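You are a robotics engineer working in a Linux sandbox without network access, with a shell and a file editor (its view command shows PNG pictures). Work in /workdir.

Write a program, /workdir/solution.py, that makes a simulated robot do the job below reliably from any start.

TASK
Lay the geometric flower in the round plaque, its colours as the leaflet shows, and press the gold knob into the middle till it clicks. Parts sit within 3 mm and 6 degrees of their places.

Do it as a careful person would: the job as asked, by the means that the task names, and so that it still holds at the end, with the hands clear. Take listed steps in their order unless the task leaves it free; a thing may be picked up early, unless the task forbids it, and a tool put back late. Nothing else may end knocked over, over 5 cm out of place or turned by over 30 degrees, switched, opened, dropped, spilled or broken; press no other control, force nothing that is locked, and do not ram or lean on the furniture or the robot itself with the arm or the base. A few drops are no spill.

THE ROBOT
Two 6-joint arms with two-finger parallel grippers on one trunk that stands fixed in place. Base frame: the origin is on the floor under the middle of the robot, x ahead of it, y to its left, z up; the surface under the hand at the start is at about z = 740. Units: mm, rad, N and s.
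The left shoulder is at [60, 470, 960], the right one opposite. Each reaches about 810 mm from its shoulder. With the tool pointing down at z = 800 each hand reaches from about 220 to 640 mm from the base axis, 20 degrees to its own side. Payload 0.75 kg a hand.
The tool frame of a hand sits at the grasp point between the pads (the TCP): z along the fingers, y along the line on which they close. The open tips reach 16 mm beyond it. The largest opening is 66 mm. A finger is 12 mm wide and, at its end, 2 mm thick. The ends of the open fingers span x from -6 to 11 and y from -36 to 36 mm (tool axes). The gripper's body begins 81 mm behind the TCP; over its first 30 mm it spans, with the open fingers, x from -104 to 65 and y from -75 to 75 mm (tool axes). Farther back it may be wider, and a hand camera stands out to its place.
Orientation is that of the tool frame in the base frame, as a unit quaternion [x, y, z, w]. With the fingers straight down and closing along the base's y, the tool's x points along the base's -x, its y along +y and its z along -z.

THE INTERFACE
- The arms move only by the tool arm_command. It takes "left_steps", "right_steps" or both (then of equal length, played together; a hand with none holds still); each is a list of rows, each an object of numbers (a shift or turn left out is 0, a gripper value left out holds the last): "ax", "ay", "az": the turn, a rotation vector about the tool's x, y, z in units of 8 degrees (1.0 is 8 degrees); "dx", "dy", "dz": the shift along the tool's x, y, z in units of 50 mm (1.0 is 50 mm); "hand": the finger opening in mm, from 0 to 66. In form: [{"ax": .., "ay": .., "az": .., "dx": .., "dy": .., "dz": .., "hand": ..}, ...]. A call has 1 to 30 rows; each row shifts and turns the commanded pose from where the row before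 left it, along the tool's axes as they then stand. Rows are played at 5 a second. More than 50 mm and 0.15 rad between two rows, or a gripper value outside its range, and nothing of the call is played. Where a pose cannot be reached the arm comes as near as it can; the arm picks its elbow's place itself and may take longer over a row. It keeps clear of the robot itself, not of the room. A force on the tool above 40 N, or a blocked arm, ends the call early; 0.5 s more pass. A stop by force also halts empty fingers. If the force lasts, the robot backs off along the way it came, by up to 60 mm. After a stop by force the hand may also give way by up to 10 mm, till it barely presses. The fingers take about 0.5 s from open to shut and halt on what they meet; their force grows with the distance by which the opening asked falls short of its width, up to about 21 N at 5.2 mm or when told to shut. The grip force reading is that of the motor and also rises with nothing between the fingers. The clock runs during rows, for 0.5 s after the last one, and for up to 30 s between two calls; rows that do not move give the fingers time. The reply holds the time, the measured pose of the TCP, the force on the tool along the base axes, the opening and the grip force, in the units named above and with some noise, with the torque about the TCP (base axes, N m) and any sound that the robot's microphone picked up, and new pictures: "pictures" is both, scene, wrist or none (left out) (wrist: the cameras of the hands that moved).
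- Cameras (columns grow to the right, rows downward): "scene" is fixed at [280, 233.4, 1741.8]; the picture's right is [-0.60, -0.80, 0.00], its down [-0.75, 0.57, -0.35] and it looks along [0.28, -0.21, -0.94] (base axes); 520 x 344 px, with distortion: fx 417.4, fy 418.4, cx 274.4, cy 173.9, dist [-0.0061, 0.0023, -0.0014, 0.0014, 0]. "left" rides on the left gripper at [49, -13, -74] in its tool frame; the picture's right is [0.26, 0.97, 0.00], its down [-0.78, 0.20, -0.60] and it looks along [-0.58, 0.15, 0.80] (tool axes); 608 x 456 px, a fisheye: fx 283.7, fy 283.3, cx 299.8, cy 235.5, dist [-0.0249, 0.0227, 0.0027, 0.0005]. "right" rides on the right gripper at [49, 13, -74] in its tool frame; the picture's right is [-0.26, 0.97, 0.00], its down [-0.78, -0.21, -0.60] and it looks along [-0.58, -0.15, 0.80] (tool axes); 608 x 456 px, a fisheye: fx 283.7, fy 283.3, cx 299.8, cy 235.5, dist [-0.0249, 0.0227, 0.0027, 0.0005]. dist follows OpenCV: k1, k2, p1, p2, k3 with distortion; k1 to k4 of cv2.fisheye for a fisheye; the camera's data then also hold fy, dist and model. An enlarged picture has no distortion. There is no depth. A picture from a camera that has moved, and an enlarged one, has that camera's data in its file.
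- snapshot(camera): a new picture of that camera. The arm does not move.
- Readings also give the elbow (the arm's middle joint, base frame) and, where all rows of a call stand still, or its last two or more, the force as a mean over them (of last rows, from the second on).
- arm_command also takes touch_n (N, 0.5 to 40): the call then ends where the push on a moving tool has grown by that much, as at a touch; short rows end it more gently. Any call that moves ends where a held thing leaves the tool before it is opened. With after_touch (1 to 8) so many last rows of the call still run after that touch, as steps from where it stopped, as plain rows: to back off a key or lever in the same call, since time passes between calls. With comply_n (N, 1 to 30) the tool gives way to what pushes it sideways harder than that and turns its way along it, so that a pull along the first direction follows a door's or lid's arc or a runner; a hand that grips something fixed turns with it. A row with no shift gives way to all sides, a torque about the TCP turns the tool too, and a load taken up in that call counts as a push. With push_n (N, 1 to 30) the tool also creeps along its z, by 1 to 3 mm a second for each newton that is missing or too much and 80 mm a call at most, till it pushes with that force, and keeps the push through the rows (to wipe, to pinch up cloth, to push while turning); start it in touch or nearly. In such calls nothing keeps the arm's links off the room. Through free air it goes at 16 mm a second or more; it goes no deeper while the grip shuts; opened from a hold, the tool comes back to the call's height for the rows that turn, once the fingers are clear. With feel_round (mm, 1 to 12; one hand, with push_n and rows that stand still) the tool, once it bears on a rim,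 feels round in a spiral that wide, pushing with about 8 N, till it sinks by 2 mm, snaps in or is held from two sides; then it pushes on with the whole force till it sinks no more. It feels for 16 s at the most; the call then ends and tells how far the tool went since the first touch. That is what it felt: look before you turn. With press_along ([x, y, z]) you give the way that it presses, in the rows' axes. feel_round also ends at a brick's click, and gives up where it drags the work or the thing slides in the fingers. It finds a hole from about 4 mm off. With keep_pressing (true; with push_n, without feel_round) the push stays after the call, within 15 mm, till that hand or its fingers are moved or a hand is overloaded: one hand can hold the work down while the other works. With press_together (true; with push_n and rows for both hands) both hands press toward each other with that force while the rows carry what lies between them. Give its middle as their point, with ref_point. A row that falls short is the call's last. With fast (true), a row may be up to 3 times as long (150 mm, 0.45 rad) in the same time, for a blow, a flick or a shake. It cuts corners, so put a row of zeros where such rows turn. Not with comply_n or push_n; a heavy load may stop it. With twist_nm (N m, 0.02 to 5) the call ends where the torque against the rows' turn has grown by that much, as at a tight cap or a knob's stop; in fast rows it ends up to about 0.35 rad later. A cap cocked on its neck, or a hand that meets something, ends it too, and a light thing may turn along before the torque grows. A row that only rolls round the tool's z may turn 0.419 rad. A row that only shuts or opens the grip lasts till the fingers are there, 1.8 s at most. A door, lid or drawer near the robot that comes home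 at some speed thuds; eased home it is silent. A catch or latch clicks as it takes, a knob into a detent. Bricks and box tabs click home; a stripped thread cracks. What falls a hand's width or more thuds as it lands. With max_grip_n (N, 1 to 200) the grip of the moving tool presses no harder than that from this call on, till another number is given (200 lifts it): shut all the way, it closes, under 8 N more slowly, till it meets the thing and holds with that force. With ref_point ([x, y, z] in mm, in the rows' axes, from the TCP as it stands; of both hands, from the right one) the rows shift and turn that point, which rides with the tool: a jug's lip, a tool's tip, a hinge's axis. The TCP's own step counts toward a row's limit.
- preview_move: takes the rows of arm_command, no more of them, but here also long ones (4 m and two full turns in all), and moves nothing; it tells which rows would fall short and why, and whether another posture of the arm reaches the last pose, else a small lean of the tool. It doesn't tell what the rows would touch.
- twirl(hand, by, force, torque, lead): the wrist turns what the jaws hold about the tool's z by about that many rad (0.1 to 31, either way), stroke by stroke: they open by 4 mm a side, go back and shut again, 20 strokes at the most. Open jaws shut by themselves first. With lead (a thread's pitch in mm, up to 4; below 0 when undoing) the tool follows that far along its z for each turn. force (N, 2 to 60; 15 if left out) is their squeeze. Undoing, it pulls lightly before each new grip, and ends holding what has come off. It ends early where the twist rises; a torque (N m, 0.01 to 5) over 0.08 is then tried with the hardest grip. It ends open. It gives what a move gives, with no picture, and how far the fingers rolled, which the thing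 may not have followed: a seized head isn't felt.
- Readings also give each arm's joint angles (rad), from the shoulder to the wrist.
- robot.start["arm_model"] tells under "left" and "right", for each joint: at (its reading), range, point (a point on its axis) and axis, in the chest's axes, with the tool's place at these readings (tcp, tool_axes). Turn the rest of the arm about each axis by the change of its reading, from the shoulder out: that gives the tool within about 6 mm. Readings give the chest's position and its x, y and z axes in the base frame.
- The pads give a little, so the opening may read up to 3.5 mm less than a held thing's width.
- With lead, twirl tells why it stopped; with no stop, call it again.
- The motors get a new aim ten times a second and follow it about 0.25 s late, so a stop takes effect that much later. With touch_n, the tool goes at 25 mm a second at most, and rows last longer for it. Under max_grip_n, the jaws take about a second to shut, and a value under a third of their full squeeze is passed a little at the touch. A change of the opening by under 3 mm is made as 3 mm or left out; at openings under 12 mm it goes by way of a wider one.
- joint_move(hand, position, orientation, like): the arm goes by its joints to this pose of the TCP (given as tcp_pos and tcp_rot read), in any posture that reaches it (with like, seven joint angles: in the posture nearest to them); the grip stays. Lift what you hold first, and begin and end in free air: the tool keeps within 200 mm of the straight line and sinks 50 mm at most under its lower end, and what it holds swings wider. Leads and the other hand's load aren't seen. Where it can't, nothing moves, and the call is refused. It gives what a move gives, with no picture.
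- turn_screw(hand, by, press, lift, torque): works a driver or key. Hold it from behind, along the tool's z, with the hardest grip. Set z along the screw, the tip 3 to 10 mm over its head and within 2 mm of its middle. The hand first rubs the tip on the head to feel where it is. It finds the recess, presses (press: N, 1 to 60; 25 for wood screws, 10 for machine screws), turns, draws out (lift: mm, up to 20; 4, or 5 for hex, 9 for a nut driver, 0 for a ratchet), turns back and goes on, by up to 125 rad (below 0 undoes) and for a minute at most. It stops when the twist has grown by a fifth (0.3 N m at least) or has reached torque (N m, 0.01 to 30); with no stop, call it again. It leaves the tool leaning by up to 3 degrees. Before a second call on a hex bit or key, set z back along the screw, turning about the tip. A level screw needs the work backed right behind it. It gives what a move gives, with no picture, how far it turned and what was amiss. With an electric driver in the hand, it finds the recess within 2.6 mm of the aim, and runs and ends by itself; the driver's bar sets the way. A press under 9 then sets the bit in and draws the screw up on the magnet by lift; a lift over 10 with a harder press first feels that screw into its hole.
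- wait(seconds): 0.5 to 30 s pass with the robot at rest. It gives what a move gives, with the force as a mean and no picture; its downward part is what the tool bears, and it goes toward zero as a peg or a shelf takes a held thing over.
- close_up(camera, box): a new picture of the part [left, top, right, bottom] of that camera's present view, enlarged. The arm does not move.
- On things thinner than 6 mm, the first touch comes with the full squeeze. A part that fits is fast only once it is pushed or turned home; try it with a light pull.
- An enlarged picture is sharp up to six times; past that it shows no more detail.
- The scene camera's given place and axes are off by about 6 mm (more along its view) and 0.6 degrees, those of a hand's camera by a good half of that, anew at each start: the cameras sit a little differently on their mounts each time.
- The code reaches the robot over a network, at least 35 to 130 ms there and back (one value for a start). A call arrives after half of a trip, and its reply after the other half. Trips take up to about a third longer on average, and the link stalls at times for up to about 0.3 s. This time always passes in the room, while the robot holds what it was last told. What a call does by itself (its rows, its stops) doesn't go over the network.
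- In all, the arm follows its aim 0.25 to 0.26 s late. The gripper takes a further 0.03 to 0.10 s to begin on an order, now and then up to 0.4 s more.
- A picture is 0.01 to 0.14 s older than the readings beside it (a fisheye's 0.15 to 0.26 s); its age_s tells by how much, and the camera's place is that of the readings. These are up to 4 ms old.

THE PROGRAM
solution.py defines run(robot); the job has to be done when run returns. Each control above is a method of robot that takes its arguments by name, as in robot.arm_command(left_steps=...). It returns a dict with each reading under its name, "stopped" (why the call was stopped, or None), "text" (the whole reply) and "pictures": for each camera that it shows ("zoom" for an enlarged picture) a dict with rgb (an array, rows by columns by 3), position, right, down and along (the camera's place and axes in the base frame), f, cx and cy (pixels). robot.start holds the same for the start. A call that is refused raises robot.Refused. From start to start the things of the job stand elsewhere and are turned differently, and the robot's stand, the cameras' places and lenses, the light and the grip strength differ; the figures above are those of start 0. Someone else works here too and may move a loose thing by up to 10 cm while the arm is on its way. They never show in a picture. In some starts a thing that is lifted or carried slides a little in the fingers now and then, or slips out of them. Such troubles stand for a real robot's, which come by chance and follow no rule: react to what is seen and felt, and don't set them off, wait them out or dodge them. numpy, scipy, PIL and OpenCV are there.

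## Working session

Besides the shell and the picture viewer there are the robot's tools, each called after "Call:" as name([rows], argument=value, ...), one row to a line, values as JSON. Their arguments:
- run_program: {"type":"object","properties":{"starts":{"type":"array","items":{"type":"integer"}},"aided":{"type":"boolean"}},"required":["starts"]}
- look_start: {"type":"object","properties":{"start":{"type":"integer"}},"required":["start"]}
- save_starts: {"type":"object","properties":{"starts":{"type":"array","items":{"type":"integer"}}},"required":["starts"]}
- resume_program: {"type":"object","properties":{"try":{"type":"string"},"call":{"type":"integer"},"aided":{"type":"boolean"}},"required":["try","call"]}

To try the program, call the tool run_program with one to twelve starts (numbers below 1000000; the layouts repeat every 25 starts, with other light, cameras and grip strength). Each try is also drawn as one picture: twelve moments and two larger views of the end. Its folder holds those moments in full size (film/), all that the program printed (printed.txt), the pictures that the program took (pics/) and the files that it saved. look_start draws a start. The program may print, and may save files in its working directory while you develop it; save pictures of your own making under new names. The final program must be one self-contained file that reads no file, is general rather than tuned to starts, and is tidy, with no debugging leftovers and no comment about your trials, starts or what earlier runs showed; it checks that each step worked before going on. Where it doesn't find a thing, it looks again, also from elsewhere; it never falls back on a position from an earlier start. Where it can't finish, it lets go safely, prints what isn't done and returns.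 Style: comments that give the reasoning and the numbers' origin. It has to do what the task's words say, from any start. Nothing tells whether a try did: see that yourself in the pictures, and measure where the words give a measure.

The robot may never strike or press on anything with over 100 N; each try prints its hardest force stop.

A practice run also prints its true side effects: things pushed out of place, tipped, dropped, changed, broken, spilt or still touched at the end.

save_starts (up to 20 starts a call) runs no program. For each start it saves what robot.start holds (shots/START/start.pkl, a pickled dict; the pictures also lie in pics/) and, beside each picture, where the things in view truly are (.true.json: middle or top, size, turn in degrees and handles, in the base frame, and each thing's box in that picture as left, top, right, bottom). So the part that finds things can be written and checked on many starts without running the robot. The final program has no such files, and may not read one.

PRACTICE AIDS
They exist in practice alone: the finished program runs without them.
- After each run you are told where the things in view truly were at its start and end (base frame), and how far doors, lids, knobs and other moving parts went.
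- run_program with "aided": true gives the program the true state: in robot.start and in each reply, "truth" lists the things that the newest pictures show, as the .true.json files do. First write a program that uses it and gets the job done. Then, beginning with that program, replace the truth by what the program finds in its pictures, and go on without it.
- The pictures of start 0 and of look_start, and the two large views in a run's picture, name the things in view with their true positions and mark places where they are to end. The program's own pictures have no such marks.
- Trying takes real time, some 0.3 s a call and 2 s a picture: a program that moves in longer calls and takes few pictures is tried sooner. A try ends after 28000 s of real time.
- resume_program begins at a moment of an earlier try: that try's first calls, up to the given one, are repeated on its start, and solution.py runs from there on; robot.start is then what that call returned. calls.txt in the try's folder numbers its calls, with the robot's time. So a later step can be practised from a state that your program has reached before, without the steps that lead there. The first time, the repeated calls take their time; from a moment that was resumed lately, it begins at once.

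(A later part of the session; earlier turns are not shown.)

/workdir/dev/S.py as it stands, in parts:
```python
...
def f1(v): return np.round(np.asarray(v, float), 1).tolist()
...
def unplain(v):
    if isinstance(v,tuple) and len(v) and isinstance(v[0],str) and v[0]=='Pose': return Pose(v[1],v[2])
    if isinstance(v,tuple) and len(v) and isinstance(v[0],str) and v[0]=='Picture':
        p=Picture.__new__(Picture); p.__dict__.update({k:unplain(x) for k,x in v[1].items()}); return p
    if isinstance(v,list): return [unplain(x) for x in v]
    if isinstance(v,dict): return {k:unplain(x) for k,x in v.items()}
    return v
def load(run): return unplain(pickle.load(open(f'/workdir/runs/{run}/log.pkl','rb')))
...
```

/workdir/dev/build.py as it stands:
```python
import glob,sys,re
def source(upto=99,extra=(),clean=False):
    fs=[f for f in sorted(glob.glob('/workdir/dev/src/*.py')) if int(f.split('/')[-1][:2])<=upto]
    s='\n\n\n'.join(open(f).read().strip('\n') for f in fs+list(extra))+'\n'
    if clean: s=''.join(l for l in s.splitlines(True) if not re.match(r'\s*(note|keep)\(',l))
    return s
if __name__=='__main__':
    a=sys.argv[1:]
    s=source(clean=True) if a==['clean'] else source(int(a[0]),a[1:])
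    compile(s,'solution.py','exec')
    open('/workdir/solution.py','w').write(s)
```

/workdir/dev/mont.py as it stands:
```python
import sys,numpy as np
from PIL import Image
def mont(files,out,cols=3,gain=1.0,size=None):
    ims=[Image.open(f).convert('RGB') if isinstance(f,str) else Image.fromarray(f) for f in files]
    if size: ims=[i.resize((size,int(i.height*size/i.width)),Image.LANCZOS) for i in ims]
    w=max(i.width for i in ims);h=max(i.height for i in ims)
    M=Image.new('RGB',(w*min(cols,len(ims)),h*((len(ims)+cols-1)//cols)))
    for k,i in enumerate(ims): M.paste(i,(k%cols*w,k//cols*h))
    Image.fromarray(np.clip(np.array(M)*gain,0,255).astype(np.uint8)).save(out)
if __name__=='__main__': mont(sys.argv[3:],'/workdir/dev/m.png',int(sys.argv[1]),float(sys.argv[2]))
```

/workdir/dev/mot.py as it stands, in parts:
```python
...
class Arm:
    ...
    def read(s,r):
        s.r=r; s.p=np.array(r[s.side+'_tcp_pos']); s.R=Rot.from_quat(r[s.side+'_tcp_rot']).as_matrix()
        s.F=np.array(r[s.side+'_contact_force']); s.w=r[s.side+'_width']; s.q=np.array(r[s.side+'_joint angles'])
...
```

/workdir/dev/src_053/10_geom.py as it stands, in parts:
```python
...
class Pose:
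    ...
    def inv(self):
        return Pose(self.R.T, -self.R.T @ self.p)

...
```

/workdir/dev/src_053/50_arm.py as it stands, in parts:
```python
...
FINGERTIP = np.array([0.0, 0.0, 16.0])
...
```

View /workdir/runs/053_start83/film.png

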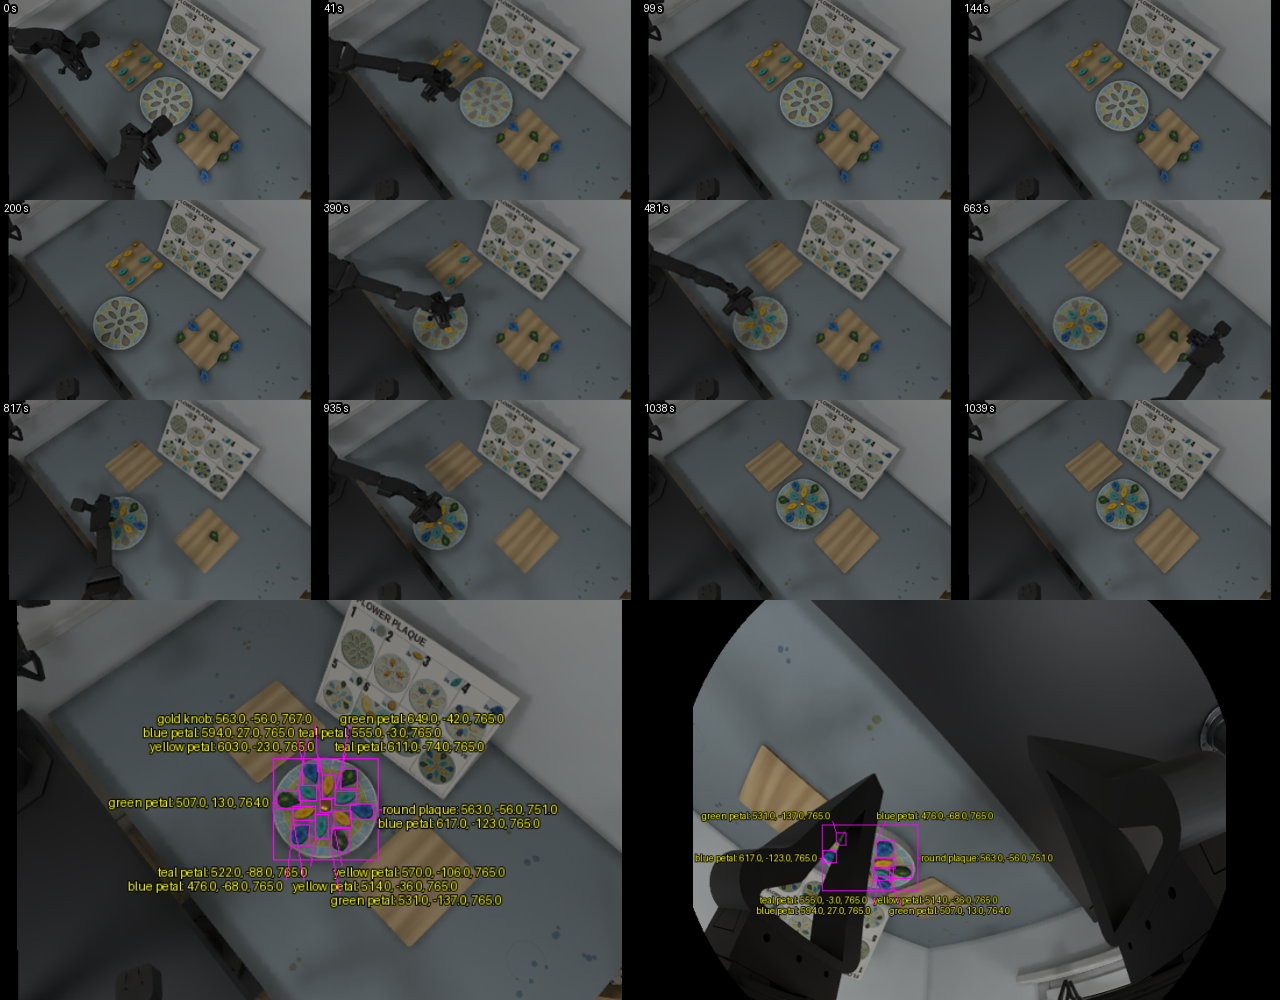

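```bash
cd /workdir/runs; grep -h " dome \| press " 053_start83/notes.txt; echo; grep -h " dome \| press " 053_start108/notes.txt;  echo; for d in 04[4-9]_start* 05*_start*; do [ -f $d/notes.txt ] && grep " press " $d/notes.txt | tail -1 | sed "s/^/$d /"; done | awk '{print $4, $1, $5,$6,$7,$8,$9,$10}' | sort -n | tail -22; grep -n "width" 053_start103/notes.txt | head -40; sed -n 1,400p 053_start103/notes.txt | grep -B12 TROUBLE
```

```text
599 dome [-0.6, 0.7, -2.8] [0.7, -0.4, 1.6]
600 press 8 [-1.3, 1.4, -6.4] [-0.1, 1.4, 8.9] 0
601 press 13 [-1.5, 1.8, -6.3] [0.6, 0.5, 0.4] 0
602 press 18 [-1.5, 2.2, -6.3] [3.4, -5.4, 7.9] 0
603 press 23 [-1.6, 2.3, -6.3] [-1.3, 0.5, 6.1] 0
604 press 28 [-1.8, 2.4, -6.3] [-1.2, 1.8, 11.0] 0
605 press 33 [-1.9, 2.5, -6.5] [-0.9, 0.8, 15.2] 0
606 press 38 [-1.7, 3.0, -7.1] [1.3, -4.6, 19.6] 0
607 press 43 [-1.7, 2.2, -7.5] [0.2, -1.4, 19.9] 1

546 dome [-0.6, 1.6, -4.0] [0.4, -0.7, 0.8]
547 press 8 [-1.2, 2.3, -5.4] [-2.4, 3.6, 10.4] 0
548 press 13 [-1.0, 2.3, -5.3] [0.3, 0.5, 7.3] 0
549 press 18 [-0.8, 2.1, -5.3] [1.3, -1.2, 7.6] 0
550 press 23 [-0.9, 2.3, -5.5] [2.2, -3.6, 9.4] 0
551 press 28 [-1.2, 2.7, -6.5] [0.4, -1.0, 10.5] 1

18 050_start94 [-0.6, 1.3, -2.3] [-0.9, 1.5, 18.6]
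18 053_start101 [-0.4, -0.1, -2.3] [-4.5, 7.1, 18.4]
18 053_start102 [0.3, -0.2, -0.9] [-2.0, 2.9, 16.8]
18 053_start103 [0.0, 0.4, -2.7] [-0.4, 1.3, 12.5]
18 053_start98 [0.0, 0.3, -0.5] [1.8, -2.4, 14.9]
23 044_start106 [0.4, 2.1, -2.4] [-0.3, -0.5, 16.7]
23 045_start60 [-0.5, -0.3, -0.4] [-0.8, 2.0, 22.0]
23 048_start72 [-0.0, -0.2, -0.7] [2.9, -3.3, 21.1]
23 048_start81 [-0.4, 0.8, -2.0] [0.2, 1.3, 21.8]
23 050_start88 [-0.1, 0.2, -0.3] [2.7, -4.6, 15.2]
23 050_start90 [-0.1, 0.7, -1.8] [1.9, -4.0, 23.6]
23 050_start91 [-1.5, 0.9, -3.7] [-0.8, -0.8, 23.0]
23 053_start95 [-1.2, 0.3, -1.5] [0.3, -1.6, 14.2]
28 045_start50 [-1.0, 1.7, -2.3] [-0.9, -1.6, 21.8]
28 045_start51 [-0.1, 1.5, -3.1] [1.4, -5.2, 16.4]
28 045_start55 [-0.1, -0.5, -0.9] [-3.6, -3.7, 23.5]
28 048_start76 [-0.5, 1.2, -2.7] [-1.9, 2.0, 26.3]
28 053_start100 [-0.4, 1.1, -2.1] [-0.4, -0.3, 24.8]
28 053_start108 [-1.2, 2.7, -6.5] [0.4, -1.0, 10.5]
33 050_start87 [-0.6, 0.4, -1.9] [-0.4, 1.5, 26.5]
33 050_start92 [0.6, -0.1, -0.8] [-3.0, 4.2, 29.2]
43 053_start83 [-1.7, 2.2, -7.5] [0.2, -1.4, 19.9]
83:108 width 24.2
108:136 width 24.0
138:163 width 24.0
177:207 width 24.0
208:234 width 24.0
232:260 width 24.0
283:306 width 35.0
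320:334 width 35.2
334:350 width 35.0
387:411 width 35.0
434:463 width 35.0
471:492 width 35.0
519:529 width 35.2
543:555 width 35.0
570:582 width 36.3
608:618 width 26.6
176 level [-0.5, 0.2, -6.3] [0.4, -0.0, -0.1] [-3.6, 4.7, 3.9]
181 plaque 0 461 [-0.6, 0.7, -0.5] [-0.0, -0.1, 0.0]
181 askew False
181 seated yellow petal [0.4, 0.5, -0.9] 0.8 0.91 aside 0.5
181 DRAW [361.8, 6.1, 762.0] 29.5 goal [362.2, 5.0, 762.0] 29.2
183    fits ([0.3, 0.1, 0.2], [0.7, -2.4, -0.5], 0.89) 0.9
183 find teal petal [481.9, 248.3, 743.8] [-0.0, 0.0, 174.7] 0.9
183 PLAN teal petal pocket 5 direct True lengthwise False [0.0, -0.07] cost 0.0 opening 41.0
186    fits ([0.0, 0.0, 0.0], [0.0, 0.0, 0.0], 0.0) 0.0
186 find teal petal [481.9, 248.3, 743.8] [-0.0, 0.0, 174.7] 0.0
186    fits ([0.0, 0.0, 0.0], [0.0, 0.0, 0.0], 0.0) 0.0
186 find teal petal [481.9, 248.3, 743.8] [-0.0, 0.0, 174.7] 0.0
186 TROUBLE a teal petal is not where it was seen 
--
281 find blue petal [581.0, -375.3, 742.5] [2.5, -7.9, 67.6] 1.0
281    fits ([0.9, 0.5, 0.6], [2.5, -7.9, 2.1], 1.0) 0.82
281 find blue petal [581.0, -375.3, 742.5] [2.5, -8.0, 67.6] 1.0
281 PLAN blue petal pocket 6 direct True lengthwise False [0.0, -0.35] cost 0.4 opening 51.9
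285    fits ([4.4, 1.0, -3.4], [3.6, -9.8, 2.9], 0.71) 0.49
285 find blue petal [580.8, -369.9, 740.7] [3.6, -9.8, 67.7] 0.71
285    fits ([4.4, 1.0, -3.4], [3.5, -9.9, 2.9], 0.72) 0.49
285 find blue petal [580.9, -369.9, 740.6] [3.6, -9.9, 67.7] 0.72
285    fits ([4.4, 1.0, -3.4], [3.6, -9.7, 2.8], 0.71) 0.48
285 find blue petal [580.8, -369.9, 740.7] [3.6, -9.7, 67.7] 0.71
285    fits ([4.4, 1.0, -3.4], [3.5, -9.9, 2.9], 0.7) 0.49
285 find blue petal [580.9, -369.9, 740.6] [3.6, -9.9, 67.7] 0.7
285 TROUBLE a blue petal is not where it was seen 
```

```bash
cd /workdir/runs; grep -B22 " dome " 053_start83/notes.txt | cut -c1-200; for d in 04[4-9]_start* 05*_start*; do [ -f $d/notes.txt ] && grep -A1 " dome " $d/notes.txt | tr '\n' ' ' | sed "s/^/$d /; s/$/\n/"; done | grep dome | awk '{print $1, $6, $9, "|", $15,$18}' | column -c 200; cat ../dev/S.py
```

```text
570 find gold knob [687.5, 289.5, 744.5] [0.3, 1.3, -0.1] 0.74
570 find gold knob [687.6, 289.5, 744.5] [0.3, 1.2, 0.0] 0.72
572 pick err [-1.5, 0.4, -2.6]
574 width 26.2
577 held [0.9, 0.8, 24.9] [4.6, 0.8, -1.5] [-0.4, -2.6, 0.7] 0.85
578 plaque 0 240 [-1.7, -0.2, 0.8] [-0.1, 0.2, -0.0]
578 hover [-1.7, 4.6, 28.8] [0.7, 6.3, 0.6]
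579 hover [-6.1, 2.3, 18.7] [0.3, 8.7, 0.1]
581 held [1.1, 0.7, 24.6] [-0.3, -0.1, 0.2] [0.2, -0.0, -0.3] 0.87
582 plaque 0 233 [-0.1, -0.1, 0.7] [-0.2, 0.2, -0.0]
582 hover [-3.9, 1.8, 4.5] [0.3, 8.8, -0.1]
583 hover [-2.8, 0.4, 3.1] [0.3, 8.8, -0.2]
584 dip   [-1.4, -0.2, -0.8] [0.1, 8.3, -0.1] [-0.3, -0.2, 1.5]
585 dip   [-2.7, -1.1, -3.4] [-0.1, 8.6, 0.3] [-1.5, 2.0, 3.1]
586 ahead [0.7, -1.7, -3.6] [-0.1, 8.4, -0.2] [-2.9, 3.2, 1.8]
587 half  [2.6, -0.9, -3.8] [2.6, -0.9, -2.9] [0.1, 3.8, -0.1] [4.0, -3.6, -1.7]
588 half  [1.9, -0.3, -6.2] [2.0, -0.2, -5.2] [0.0, 4.0, -0.1] [4.8, -5.7, -1.6]
589 level [1.1, -0.4, -6.0] [0.1, -0.1, -0.2] [4.7, -6.3, -1.3]
594 plaque 0 321 [0.1, -1.3, 1.6] [-0.2, 0.1, 0.0]
594 askew False
594 seated gold knob [0.4, -1.3, 0.2] -0.2 0.9 aside 1.5
596 plaque 0 364 [0.6, 0.1, 1.6] [-0.2, 0.1, 0.1]
599 dome [-0.6, 0.7, -2.8] [0.7, -0.4, 1.6]
import build as _b, pickle, json, time, glob, sys
from PIL import Image
from mont import mont
_s=_b.source(); open('/workdir/dev/_all.py','w').write(_s)
exec(compile(_s,'/workdir/dev/_all.py','exec'))
def note(*a): pass
def keep(*a,**k): pass
def f1(v): return np.round(np.asarray(v, float), 1).tolist()
def f2(v): return np.round(np.asarray(v, float), 2).tolist()
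np.set_printoptions(precision=2,suppress=True,linewidth=200)
def eul(P): return np.degrees(Rotation.from_matrix(P.R).as_euler('xyz'))
def unplain(v):
    if isinstance(v,tuple) and len(v) and isinstance(v[0],str) and v[0]=='Pose': return Pose(v[1],v[2])
    if isinstance(v,tuple) and len(v) and isinstance(v[0],str) and v[0]=='Picture':
        p=Picture.__new__(Picture); p.__dict__.update({k:unplain(x) for k,x in v[1].items()}); return p
    if isinstance(v,list): return [unplain(x) for x in v]
    if isinstance(v,dict): return {k:unplain(x) for k,x in v.items()}
    return v
def load(run): return unplain(pickle.load(open(f'/workdir/runs/{run}/log.pkl','rb')))
def truth_of(n):
    out={}
    for c in ('scene','left','right'):
        t=json.load(open(f'/workdir/shots/{n}/pics/000_{c}.true.json')); t=t['things'] if isinstance(t,dict) else t
        for x in t: out[(x['name'],tuple(x['centre']))]=x
    return list(out.values())
def overlay(pic,kind,pose,im=None,col=(255,0,255),up=1):
    im=(pic.rgb.copy() if up==1 else cv2.resize(pic.rgb,None,fx=up,fy=up,interpolation=cv2.INTER_CUBIC)) if im is None else im
    c=kind.silhouette(pose.inv().p); pts=np.vstack([np.linspace(a,b,5) for a,b in zip(c,np.roll(c,-1,0))])
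    uv=(pic.pixels(pose(pts))+.5)*up-.5; cv2.polylines(im,[np.int32(uv*16)],True,col,1,cv2.LINE_AA,4); return im
KN={k.name:k for k in KINDS}
def pic_file(path, white=None):
    d=json.load(open(path[:-4]+'.json')); d['rgb']=np.array(Image.open(path).convert('RGB')); return Picture(d,white)bash: column: command not found
```

```bash
cd /workdir/runs; for d in 04[4-9]_start* 05*_start*; do [ -f $d/notes.txt ] && grep -A1 " dome " $d/notes.txt | tr '\n' ' ' | sed "s/^/$d /; s/$/\n/"; done | grep dome | awk '{printf "%s %s %s | %s %s ;  ", substr($1,10), $6, $9, $15,$18; if (NR%4==0) print ""}' | tr -d ']'; echo; cd ../dev; python3 - <<'E'
from S import *
for run in ('053_start83','053_start108','053_start100'):
    L=load(run)
    n=[int(l.split()[0]) for l in open(f'/workdir/runs/{run}/notes.txt') if ' dome ' in l][0]
    print(run,[l for l in open(f'/workdir/runs/{run}/notes.txt') if 'CAL' in l.upper() or 'ALIGN' in l or 'errors' in l][:6])
    for e in L:
        if e['tag']=='steer' and n-5<=e['n']<=n+8: print(e['n'],e['side'],e['goal'].p,e['read'].p,e['aim'].p,f1(math.degrees(math.pi-e['read'].tilt)),e['F'],f1(e['stretch']))
E
```

```text
106 -1.2 3.1 | -1.3 7.9 ;  107 -0.8 6.7 | -1.0 11.1 ;  110 0.6 9.0 | 0.5 12.0 ;  113 0.7 8.0 | 'text', position', ;  
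47 0.3 5.3 | -0.0 9.6 ;  48 0.1 7.7 | -0.1 12.1 ;  49 0.2 9.1 | 'text', position', ;  50 -0.9 4.0 | -1.1 12.3 ;  
51 -1.9 8.4 | -1.9 11.5 ;  53 0.4 7.5 | 'text', position', ;  54 -0.0 7.8 | -0.1 13.0 ;  55 0.6 9.0 | 0.5 10.3 ;  
60 0.8 5.3 | 0.8 10.4 ;  65 0.3 7.4 | 'text', position', ;  69 -1.3 3.7 | -1.7 11.1 ;  59 0.9 7.5 | 0.8 9.6 ;  
59 0.6 11.7 | 'text', position', ;  70 -0.2 4.5 | -0.4 12.2 ;  71 -4.5 3.3 | -4.7 14.9 ;  72 0.4 6.9 | 0.3 10.4 ;  
73 0.4 9.0 | 0.2 11.6 ;  74 0.6 6.4 | 'text', position', ;  75 -0.9 5.8 | -1.1 10.1 ;  76 -1.8 5.9 | -1.9 9.2 ;  
77 0.6 10.8 | 0.5 13.2 ;  78 -1.6 5.0 | -2.0 11.4 ;  79 -0.2 12.2 | -0.2 12.4 ;  80 -4.3 3.3 | 'text', position', ;  
81 -1.0 4.2 | -1.1 9.1 ;  82 -2.0 6.7 | -2.2 11.7 ;  84 0.1 4.4 | 'text', position', ;  85 0.9 6.4 | 0.7 9.9 ;  
86 -2.2 5.9 | 'text', position', ;  87 -0.5 2.2 | -0.8 7.8 ;  88 0.9 9.6 | 0.9 10.6 ;  89 0.7 9.7 | 0.6 14.4 ;  
90 -0.5 9.0 | -0.7 14.0 ;  91 -2.7 6.9 | -2.8 12.4 ;  92 0.5 7.5 | 0.4 13.0 ;  94 -1.1 9.1 | -1.2 13.8 ;  
100 -0.8 9.2 | -0.9 12.6 ;  101 -1.2 6.9 | -1.2 9.8 ;  102 0.4 8.5 | 0.3 13.1 ;  103 -1.6 6.1 | -1.7 10.2 ;  
104 -0.3 3.3 | 'text', position', ;  108 -4.0 0.8 | -5.4 10.4 ;  83 -2.8 1.6 | -6.4 8.9 ;  95 -0.7 8.1 | -0.7 11.6 ;  
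96 -2.9 0.6 | 'text', position', ;  97 0.4 7.6 | 0.4 10.5 ;  98 0.7 7.8 | 0.5 9.6 ;  99 0.2 5.4 | 0.1 9.2 ;  

053_start83 ['59 ALIGN [-10.9, -1.7, 0.0]\n']
595 left [359.58  10.71 837.16] [360.3  10.3 835.6] [359.19   9.87 835.69] 2.4 [-3.9  5.6 -0.1] 559.1
597 left [360.22  10.88 815.77] [361.   10.3 816.3] [357.48  11.61 812.42] 2.2 [-1.   1.3  0.8] 556.8
598 left [360.24  10.89 808.77] [360.8   9.8 810.1] [356.43  11.62 805.15] 1.9 [-0.1 -0.9  0.5] 556.2
599 left [360.26  10.9  803.77] [359.6  11.6 801. ] [355.43  13.81 795.9 ] 2.4 [ 0.7 -0.4  1.6] 555.7
600 left [359.6  11.6 801. ] [359.   12.3 797.4] [353.43  16.96 787.47] 2.6 [-0.1  1.4  8.9] 555.9
601 left [359.6  11.6 801. ] [358.7  12.7 797.6] [356.36  13.36 801.07] 2.9 [0.6 0.5 0.4] 555.9
602 left [359.6  11.6 801. ] [358.7  13.1 797.5] [354.16  17.86 792.56] 2.6 [ 3.4 -5.4  7.9] 555.9
603 left [359.6  11.6 801. ] [358.7  13.2 797.5] [354.22  18.48 789.55] 2.5 [-1.3  0.5  6.1] 555.9
604 left [359.6  11.6 801. ] [358.4  13.3 797.5] [352.5   20.7  783.88] 2.6 [-1.2  1.8 11. ] 555.9
605 left [359.6  11.6 801. ] [358.3  13.4 797.4] [351.03  23.18 778.24] 2.8 [-0.9  0.8 15.2] 555.9
606 left [359.6  11.6 801. ] [358.5  13.9 796.8] [349.53  25.71 772.63] 2.7 [ 1.3 -4.6 19.6] 555.9
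607 left [359.6  11.6 801. ] [358.6  13.1 796.3] [347.99  28.3  767.07] 2.6 [ 0.2 -1.4 19.9] 555.9
053_start108 ['59 ALIGN [-14.2, 0.6, 0.0]\n']
542 left [356.09  10.54 836.36] [354.    8.9 833.6] [355.56   6.09 842.76] 2.5 [-3.8  5.6  0.8] 557.2
544 left [356.72  10.57 814.9 ] [357.2  10.4 815.6] [356.51   8.6  820.07] 2.1 [ 0.5 -1.   1.3] 555.0
545 left [356.74  10.59 807.9 ] [357.5  10.2 808.3] [355.66   8.28 812.64] 2.1 [ 0.9 -1.2  0.5] 554.3
546 left [356.75  10.6  802.89] [356.1  12.2 798.9] [353.34   9.14 803.9 ] 2.5 [ 0.4 -0.7  0.8] 553.9
547 left [356.1  12.2 798.9] [355.5  12.9 797.6] [351.37  13.04 794.22] 2.8 [-2.4  3.6 10.4] 553.6
548 left [356.1  12.2 798.9] [355.7  12.9 797.6] [353.15  10.63 800.27] 2.6 [0.3 0.5 7.3] 553.6
549 left [356.1  12.2 798.9] [355.9  12.7 797.6] [353.67  11.35 802.07] 2.5 [ 1.3 -1.2  7.6] 553.6
550 left [356.1  12.2 798.9] [355.8  12.9 797.5] [352.56  14.66 796.16] 2.8 [ 2.2 -3.6  9.4] 553.6
551 left [356.1  12.2 798.9] [355.5  13.3 796.4] [350.5   17.56 789.57] 2.5 [ 0.4 -1.  10.5] 553.6
552 left [355.5  13.3 796.4] [355.5  13.1 796.5] [353.78  11.17 800.94] 2.4 [ 2.8 -4.8  7.7] 552.6
553 left [355.44  13.02 824.38] [355.   14.3 822.4] [356.1    5.68 848.44] 2.5 [ 0.  -0.4 -3. ] 554.8
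053_start100 ['60 ALIGN [4.4, 3.8, 0.0]\n']
531 left [358.56  -1.65 830.86] [357.8  -1.2 829.7] [356.78  -8.83 835.93] 2.3 [-3.3  5.1  0.1] 554.3
533 left [358.73  -2.24 808.26] [358.4  -2.9 808.2] [356.84  -7.87 810.99] 2.6 [ 1.3 -1.   1.4] 552.5
534 left [358.76  -2.25 801.25] [359.5  -2.5 801.1] [357.93  -7.   803.97] 2.6 [-0.6 -0.6  0.5] 552.0
535 left [358.78  -2.26 796.23] [358.8  -1.8 795.4] [355.86  -5.86 795.32] 2.4 [0.1 0.2 9.2] 551.6
536 left [358.8  -1.8 795.4] [358.8  -2.  795.3] [354.14  -2.99 788.4 ] 2.5 [ 0.1 -0.9 12.6] 551.6
537 left [358.8  -1.8 795.4] [358.8  -1.9 795.2] [354.05  -2.19 785.13] 2.3 [-2.1  2.6 12.9] 551.6
538 left [358.8  -1.8 795.4] [358.6  -1.4 795.3] [354.23  -2.11 793.62] 2.2 [ 2.5 -3.8  9.5] 551.6
539 left [358.8  -1.8 795.4] [358.1  -0.6 795.1] [352.62   0.41 787.57] 2.2 [ 0.7 -1.6 10.1] 551.6
540 left [358.8  -1.8 795.4] [358.4  -1.2 794.1] [349.35   5.64 767.15] 2.3 [-0.4 -0.3 24.8] 551.6
541 left [358.4  -1.2 794.1] [358.5  -1.1 794.5] [356.78  -6.46 797.51] 2.0 [0.2 0.  5.3] 551.0
542 left [358.41  -1.05 818.77] [358.7  -1.1 819.4] [359.51 -11.18 842.14] 1.9 [ 1.6 -2.8 -1.6] 553.9
```

```bash
cd /workdir/dev; cat src/55_calib.py; python3 - <<'E'
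import glob,re,ast
for d in sorted(glob.glob('/workdir/runs/04[458]_start*')+glob.glob('/workdir/runs/05[03]_start*')):
    L=open(d+'/notes.txt').read().split('\n')
    g=lambda l:ast.literal_eval(re.search(r'\[.*?\]',l).group())
    F=[l for l in L if ' fingers ' in l and 'TROUBLE' not in l and 'TEXT' not in l][:2]
    P=[l for l in L if ' press ' in l][:1]
    H=[l for l in L if ' held ' in l and 'TROUBLE' not in l and 'TEXT' not in l and 'STOPPED' not in l]
    hz=[ast.literal_eval(re.findall(r'\[.*?\]',l)[1])[2] for l in H]
    print(d[14:],[ (g(l)[2],l.split()[-1]) for l in F],[g(l)[2] for l in P])
E
```

```text
def fit_errors(arm, views, plaque, touch=None):
    """Set the arm's errors so that all views agree on one plaque pose, and the tips lie on it at the touch.

    The spreads follow the robot's data: a few degrees in all, a few millimetres, 0.4 degrees for the camera.
    A view of the plaque is good to 0.5 mm and 0.1 degrees; each one's largest miss is returned in these units.
    """
    spread = np.r_[[0.04] * 6, [6.0] * 3, 0.007, 0.007, 0.001, [3.0] * 3]

    def misses(errors):
        mount, out = arm.camera_mount(errors), []
        for read, seen in views:
            camera = arm.true(read, errors) @ mount
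            expected = plaque @ seen.inv()
            out += [(camera.p - expected.p) / 0.5, turn_vector(camera.R @ expected.R.T) / 0.002]
        if touch:
            out.append([(mount @ touch).inv()(FINGERTIP)[2] / 0.1])
        return np.concatenate(out + [errors / spread])

    fit = least_squares(misses, arm.errors, x_scale=spread, loss="soft_l1", f_scale=2)
    note(arm.side, 'dq', f2(np.degrees(fit.x[:6])), 'shift', f1(fit.x[6:9]), 'cam', f2(np.degrees(fit.x[9:12])), f1(fit.x[12:]), 'res', f1(abs(fit.fun[:6 * len(views)].reshape(-1, 6)).max(1)))
    arm.errors = fit.x
    return abs(fit.fun[:6 * len(views)]).reshape(-1, 6).max(1)


# Views of the plaque as (ahead, aside, height, roll, lean). The first is high, where large errors matter least.
# They differ in every joint, most of all in the roll, which tells the camera's mount from the wrist.
CALIBRATION_VIEWS = ((-30, 0, 180, 0, 0), (-40, 0, 120, 0.5, 0), (0, 60, 90, -2, 0), (20, 0, 80, 0, 0.25),
                     (0, -60, 90, 2, 0), (-70, 0, 70, 0.6, -0.1), (0, 0, 70, -0.6, 0))


def calibrate(arm, plaque):
    """Find where the hand and its camera truly are, from several views of the plaque and one touch on it."""
    arm.errors = np.zeros(15)
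    bearing = arm.bearing(plaque.p)
    out, side = level(bearing), level(bearing + math.pi / 2)
    middle = plaque.p - out * max(0, apart(plaque.p, arm.shoulder) - 545)  # as far out as the hand stays upright
    views, misses = [], []
    for ahead, aside, height, roll, lean in CALIBRATION_VIEWS:
        point = middle + ahead * out + aside * side + height * EZ
        point[0] = max(point[0], 300)
        arm.move(arm.reaching(point, bearing + roll, 0.03, lean), grip=66, rest=3)
        picture = arm.look()
        # Each view improves the errors, so that the next one needs less of a search.
        seen = see_plaque(picture, plaque, (25, 12, 0) if views else (75, 40, 20))
        if seen:
            if arm.white is None:
                arm.white = grout_white(picture, seen)
            views.append((picture.read, picture.pose.inv() @ seen))
            misses = fit_errors(arm, views, plaque)
    while len(views) > 5 and max(misses) > 4:
        del views[np.argmax(misses)]
        misses = fit_errors(arm, views, plaque)
    if len(views) < 5 or max(misses) > 8:
        raise Trouble("the views of the plaque do not agree")
    # The views leave the fingertips' height open by about 7 mm, as the camera's mount is not exact.
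    # They are set down on the olive ring, which has flat tiles 30 mm wide between the pockets.
    spots = [p for p in (plaque(89 * level(k * SIXTH)) for k in range(6)) if p[0] > 300]
    spot = min(spots, key=lambda p: apart(p, arm.shoulder))
    top = arm.tips_at(spot, heading(plaque.p - spot), 0.1)
    arm.steer(top.shifted(EZ * 35), top.shifted(EZ * 10), step=15, grip=20)
    if not arm.feel_down(28):
        raise Trouble("the fingers did not touch the plaque")
    note('pressed', f1(arm.pose.p - top.p), f1(arm.lag), f1(arm.force))
    picture = arm.look()
    seen = see_plaque(picture, plaque, (0, 10))
    if seen is None:
        raise Trouble("the plaque is not where it was seen")
    arm.move(top.shifted(EZ * 70), grip=66)
    fit_errors(arm, views, plaque, touch=picture.pose.inv() @ seen)
044_start106 [(-8.1, '3.7'), (-7.1, '1.8')] [-1.3]
044_start107 [(-7.9, '1.7'), (-7.0, '1.6')] [-1.0]
044_start110 [(-6.1, '0.2'), (-7.7, '9.7')] [0.5]
044_start113 [(-6.4, '0.1'), (-5.1, '0.2')] [0.3]
045_start47 [(-6.6, '0.4'), (-7.1, '16.0')] [-0.0]
045_start48 [(-6.7, '0.4'), (-8.7, '9.4')] [-0.1]
045_start49 [(-6.5, '0.1'), (-6.2, '0.6')] [-0.9]
045_start50 [(-7.7, '0.5'), (-7.4, '0.4')] [-1.1]
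045_start51 [(-8.3, '1.4'), (-6.1, '0.2')] [-1.9]
045_start53 [(-6.3, '5.7'), (-6.3, '3.9')] [-0.6]
045_start54 [(-7.1, '5.3'), (-6.1, '0.4')] [-0.1]
045_start55 [(-9.9, '11.4'), (-6.0, '0.3')] [0.5]
045_start59 [(-6.1, '0.2'), (-9.6, '9.3')] []
045_start60 [(-6.1, '0.0'), (-10.0, '10.0')] [0.8]
045_start65 [(-6.3, '5.6'), (-6.7, '5.5')] [-0.8]
045_start69 [(-8.0, '1.2'), (-7.5, '0.2')] [-1.7]
048_start70 [(-7.3, '1.6'), (-7.2, '0.6')] [-0.4]
048_start71 [(-9.6, '17.6'), (-6.6, '1.6')] [-4.7]
048_start72 [(-6.0, '0.6'), (-10.7, '15.6')] [0.3]
048_start73 [(-6.1, '0.4'), (-9.5, '9.6')] [0.2]
048_start74 [(-6.2, '0.3'), (-5.8, '0.7')] [-0.6]
048_start75 [(-7.5, '0.1'), (-7.6, '1.0')] [-1.1]
048_start76 [(-8.5, '1.7'), (-6.3, '0.5')] [-1.9]
048_start77 [(-6.1, '1.5'), (-11.7, '15.2')] [0.5]
048_start78 [(-8.4, '3.6'), (-7.5, '0.4')] [-2.0]
048_start79 [(-6.7, '5.6'), (-6.2, '0.4')] [-0.2]
048_start80 [(-10.7, '11.4'), (-6.1, '0.4')] [-5.4]
048_start81 [(-7.8, '3.9'), (-7.7, '1.6')] [-1.1]
050_start82 [(-8.2, '1.9'), (-7.9, '1.6')] [-2.2]
050_start83 [(-11.7, '17.0'), (-6.7, '2.1')] []
050_start84 [(-6.5, '0.3'), (-9.3, '9.4')] [-0.9]
050_start85 [(-6.0, '0.2'), (-8.4, '9.9')] [0.7]
050_start86 [(-8.3, '5.7'), (-6.7, '0.3')] [-3.2]
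050_start87 [(-7.3, '1.0'), (-7.5, '3.7')] [-0.8]
050_start88 [(-6.1, '0.5'), (-5.7, '0.1')] [0.9]
050_start89 [(-6.2, '0.4'), (-8.6, '7.5')] [0.6]
050_start90 [(-6.4, '6.2'), (-6.9, '5.7')] [-0.7]
050_start91 [(-8.8, '7.7'), (-6.3, '0.4')] [-2.8]
050_start92 [(-6.1, '0.1'), (-8.6, '7.3')] [0.4]
050_start94 [(-7.6, '1.6'), (-7.7, '0.8')] [-1.2]
053_start100 [(-7.5, '0.3'), (-7.1, '0.7')] [-0.9]
053_start101 [(-7.9, '1.2'), (-6.1, '0.6')] [-1.2]
053_start102 [(-6.4, '1.8'), (-11.9, '14.9')] [0.3]
053_start103 [(-8.1, '3.9'), (-7.4, '0.2')] [-1.7]
053_start104 [(-7.4, '5.4'), (-5.9, '0.8')] [-1.9]
053_start108 [(-11.4, '17.2'), (-6.6, '1.3')] [-5.4]
053_start83 [(-12.2, '17.2'), (-6.5, '1.3')] [-6.4]
053_start95 [(-7.3, '1.4'), (-7.3, '0.6')] [-0.7]
053_start96 [(-10.7, '17.3'), (-7.1, '1.8')] [-6.3]
053_start97 [(-6.5, '0.6'), (-9.8, '15.9')] [0.4]
053_start98 [(-6.3, '0.5'), (-9.3, '9.8')] [0.5]
053_start99 [(-6.2, '0.2'), (-5.7, '0.6')] [0.1]
```

```bash
cd /workdir/dev; cat > tipfit.py <<'E'
from S import *
import re,ast
rows=[]
for d in sorted(glob.glob('/workdir/runs/04[458]_start*')+glob.glob('/workdir/runs/05[03]_start*')):
    L=open(d+'/notes.txt').read().split('\n')
    log=unplain([e for e in pickle.load(open(d+'/log.pkl','rb')) if e['tag']=='steer'])
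    g=lambda l:ast.literal_eval(re.search(r'\[.*?\]',l).group())
    F=[l for l in L if re.match(r'\d+ fingers ',l)][:2]
    P=[l for l in L if re.match(r'\d+ press ',l)][:1]
    T={}
    for l in L:
        if re.match(r'\d+ pressed ',l):
            n=int(l.split()[0]); e=[e for e in log if e['n']<=n][-1]; T[e['side']]=e['goal'].R[2]
    for side,f in zip(('left','right'),F):
        n=int(f.split()[0]); e=[e for e in log if e['n']<=n][-1]
        dome=np.nan
        if P:
            e2=[e for e in log if e['n']<=int(P[0].split()[0])][-1]
            if e2['side']==side: dome=g(P[0])[2]
        rows.append([*T[side][:2],*e['goal'].R[2,:2],g(f)[2]+6,dome])
R=np.array(rows); np.save('tip.npy',R)
print(R[np.argsort(np.hypot(R[:,0],R[:,1]))][::3])
for name,col in (('fingers',4),('dome',5)):
    ok=~np.isnan(R[:,col]); r=R[ok]
    A=np.c_[np.ones(len(r)),abs(r[:,0]),abs(r[:,1])]
    if col==4: A=np.c_[A,abs(r[:,2]),abs(r[:,3])]
    c,*_=np.linalg.lstsq(A,r[:,col],rcond=None); print(name,c,'res',np.std(A@c-r[:,col]),'raw',np.std(r[:,col]),len(r))
E
python3 tipfit.py
```

```text
[[ 0.01  0.01  0.01 -0.01 -0.1    nan]
 [ 0.01 -0.01 -0.    0.05  0.    0.3 ]
 [-0.01  0.01  0.03  0.08 -0.3    nan]
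 [ 0.02 -0.   -0.    0.02 -0.1   0.8 ]
 [ 0.01 -0.02 -0.02 -0.01  0.9    nan]
 [-0.01  0.03  0.03 -0.03 -0.6    nan]
 [-0.04  0.    0.    0.04 -0.3    nan]
 [-0.02 -0.03  0.03 -0.02 -0.7  -0.1 ]
 [-0.02 -0.03  0.03 -0.02 -0.1   0.2 ]
 [-0.    0.05 -0.05 -0.03 -0.4   0.3 ]
 [ 0.02 -0.05  0.04  0.02 -0.4   0.3 ]
 [-0.06 -0.02 -0.03 -0.01 -1.1    nan]
 [-0.04 -0.05 -0.05  0.04  0.3    nan]
 [-0.06  0.04  0.06  0.03 -0.1    nan]
 [-0.07  0.03  0.01 -0.07 -1.1  -0.1 ]
 [-0.02  0.08 -0.08 -0.01 -0.2   0.6 ]
 [-0.09  0.03  0.   -0.01 -1.1    nan]
 [-0.11  0.02 -0.01  0.   -1.6    nan]
 [-0.11  0.01 -0.01  0.01 -1.5    nan]
 [-0.1  -0.06  0.04 -0.03 -1.8  -1.1 ]
 [-0.11  0.04  0.01  0.01 -1.5    nan]
 [-0.12 -0.01 -0.04  0.02 -1.9    nan]
 [-0.06 -0.12  0.05  0.06 -2.5  -1.9 ]
 [-0.13 -0.04  0.02 -0.07 -1.3  -0.7 ]
 [-0.13 -0.06  0.03 -0.04 -1.5  -1.1 ]
 [-0.13 -0.07  0.04 -0.03 -2.1  -1.3 ]
 [-0.17 -0.   -0.03 -0.07 -1.6  -1.2 ]
 [-0.23  0.12  0.09  0.13 -2.6    nan]
 [-0.27  0.05  0.02  0.17 -3.6    nan]
 [-0.27  0.09  0.05  0.17 -2.7    nan]
 [-0.26  0.14  0.08  0.14 -2.4    nan]
 [-0.3  -0.1   0.05 -0.18 -4.7  -5.4 ]
 [-0.36  0.04  0.    0.26 -3.8    nan]
 [-0.36 -0.2   0.11 -0.26 -5.7    nan]
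 [-0.4   0.21  0.12  0.26 -5.7    nan]]
fingers [  0.   -10.7  -12.69   7.33   2.04] res 0.5402917579576549 raw 1.547195162163612 104
dome [  0.63 -13.37  -8.18] res 0.6100544370420395 raw 1.7899229033676283 50
```

```bash
cd /workdir/dev; cat > hstat.py <<'E'
from S import *
import re,ast
C=np.array([(x,0,16.) for x in (-6,11)])
rows=[]
fixed=len(sys.argv)>1
for d in sorted(sum((glob.glob(f'/workdir/runs/{r}_start*') for r in (sys.argv[1:] or ['044','045','048','050','053'])),[])):
    L=open(d+'/notes.txt').read().split('\n')
    raw=pickle.load(open(d+'/log.pkl','rb'))
    log=unplain([e for e in raw if e['tag']=='steer'])
    held=unplain([{k:v for k,v in e.items() if k!='pic'} for e in raw if e['tag']=='held'])
    B={}
    for l in L:
        if re.match(r'\d+ pressed ',l):
            n=int(l.split()[0]); e=[e for e in log if e['n']<=n][-1]; r=e['goal'].R[2]
            B[e['side']]=0 if fixed else max(-11*r[0],6*r[0])+12*abs(r[1])
    idx=[i for i,l in enumerate(L) if re.match(r'\d+ PLAN ',l)]+[len(L)]
    for a,b in zip(idx,idx[1:]):
        S=L[a:b]; w=S[0].split(); n0=int(w[0]); n1=int(L[b].split()[0]) if b<len(L) else 9999
        if 'direct True' not in S[0]: continue
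        H=[e for e in held if n0<e['n']<n1]
        if not H: continue
        side=[e for e in log if e['n']<=H[0]['n']][-1]['side']
        h=H[0]['held']; pts=h.inv()(C-[0,0,B[side]]); mid=h.inv()(FINGERTIP-[0,0,B[side]])[2]
        pitch=ast.literal_eval(re.search(r'\[.*?\]',S[0]).group())[1]
        lev=[ast.literal_eval(re.search(r'\[.*?\]',l).group())[2] for l in S if re.match(r'\d+ level ',l)]
        tries=sum(bool(re.match(r'\d+ dip ',l)) and not re.match(r'\d+ dip ',p) for p,l in zip(S,S[1:]))
        put=any('PUT DOWN' in l for l in S); tr=any('TROUBLE' in l for l in S)
        rows.append([pts[:,2].min(),mid,abs(pitch),B[side],tries,put,tr,lev[-1] if lev else np.nan,'knob' in S[0]])
R=np.array(rows,float); print(len(R))
for name,col,edges in (('corner',0,[-9,2,3,4,5,6,7,8,9,10,12,14,30]),('mid',1,[-9,5,6,7,8,9,10,11,12,14,30]),('pitch',2,[-1,.05,.15,.25,.35,.45,.6,1]),('bias',3,[-1,1,2,3,5,9])):
    print(name)
    for lo,hi in zip(edges,edges[1:]):
        r=R[(R[:,col]>lo)&(R[:,col]<=hi)]
        if len(r): print(f'  {lo}..{hi} n={len(r)} tries={r[:,4].mean():.2f} put={r[:,5].mean():.2f} trouble={r[:,6].mean():.2f} level={np.nanmean(r[:,7]):.1f} corner={r[:,0].mean():.1f}')
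E
python3 hstat.py
```

```text
700
corner
  -9..2 n=10 tries=3.00 put=1.00 trouble=0.00 level=-1.5 corner=0.5
  2..3 n=10 tries=2.70 put=0.70 trouble=0.00 level=-3.1 corner=2.5
  3..4 n=13 tries=1.31 put=0.08 trouble=0.08 level=-4.1 corner=3.7
  4..5 n=21 tries=1.10 put=0.05 trouble=0.00 level=-5.0 corner=4.7
  5..6 n=54 tries=1.02 put=0.06 trouble=0.02 level=-5.6 corner=5.5
  6..7 n=104 tries=1.13 put=0.01 trouble=0.00 level=-6.1 corner=6.5
  7..8 n=129 tries=1.08 put=0.00 trouble=0.00 level=-6.3 corner=7.6
  8..9 n=131 tries=1.02 put=0.00 trouble=0.00 level=-6.3 corner=8.5
  9..10 n=97 tries=1.04 put=0.01 trouble=0.01 level=-6.4 corner=9.4
  10..12 n=81 tries=1.07 put=0.00 trouble=0.00 level=-6.4 corner=10.8
  12..14 n=38 tries=1.08 put=0.00 trouble=0.03 level=-6.3 corner=12.8
  14..30 n=12 tries=1.25 put=0.00 trouble=0.08 level=-6.6 corner=14.8
mid
  -9..5 n=4 tries=2.50 put=0.75 trouble=0.00 level=-2.5 corner=1.3
  5..6 n=14 tries=2.00 put=0.43 trouble=0.07 level=-3.3 corner=3.3
  6..7 n=32 tries=1.31 put=0.12 trouble=0.00 level=-5.4 corner=5.5
  7..8 n=97 tries=1.15 put=0.05 trouble=0.00 level=-5.8 corner=6.4
  8..9 n=139 tries=1.06 put=0.01 trouble=0.01 level=-6.2 corner=7.4
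  9..10 n=129 tries=1.09 put=0.01 trouble=0.00 level=-6.3 corner=7.9
  10..11 n=102 tries=1.10 put=0.01 trouble=0.00 level=-6.3 corner=8.6
  11..12 n=55 tries=1.07 put=0.02 trouble=0.00 level=-6.2 corner=9.3
  12..14 n=86 tries=1.06 put=0.00 trouble=0.00 level=-6.2 corner=10.6
  14..30 n=42 tries=1.07 put=0.02 trouble=0.07 level=-6.4 corner=12.1
pitch
  -1..0.05 n=253 tries=1.06 put=0.00 trouble=0.00 level=-6.4 corner=9.3
  0.05..0.15 n=152 tries=1.11 put=0.01 trouble=0.00 level=-6.3 corner=8.5
  0.15..0.25 n=56 tries=1.05 put=0.02 trouble=0.04 level=-6.0 corner=7.8
  0.25..0.35 n=162 tries=1.14 put=0.03 trouble=0.01 level=-5.9 corner=6.9
  0.35..0.45 n=31 tries=1.45 put=0.26 trouble=0.00 level=-4.9 corner=6.2
  0.45..0.6 n=40 tries=1.23 put=0.10 trouble=0.00 level=-5.4 corner=7.1
  0.6..1 n=6 tries=2.17 put=0.83 trouble=0.17 level=-2.6 corner=3.0
bias
  -1..1 n=247 tries=1.15 put=0.05 trouble=0.00 level=-6.0 corner=7.1
  1..2 n=242 tries=1.17 put=0.04 trouble=0.01 level=-6.0 corner=7.6
  2..3 n=63 tries=1.03 put=0.00 trouble=0.00 level=-6.1 corner=8.5
  3..5 n=100 tries=1.04 put=0.01 trouble=0.02 level=-6.3 corner=10.1
  5..9 n=48 tries=1.06 put=0.02 trouble=0.02 level=-6.4 corner=11.6
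```

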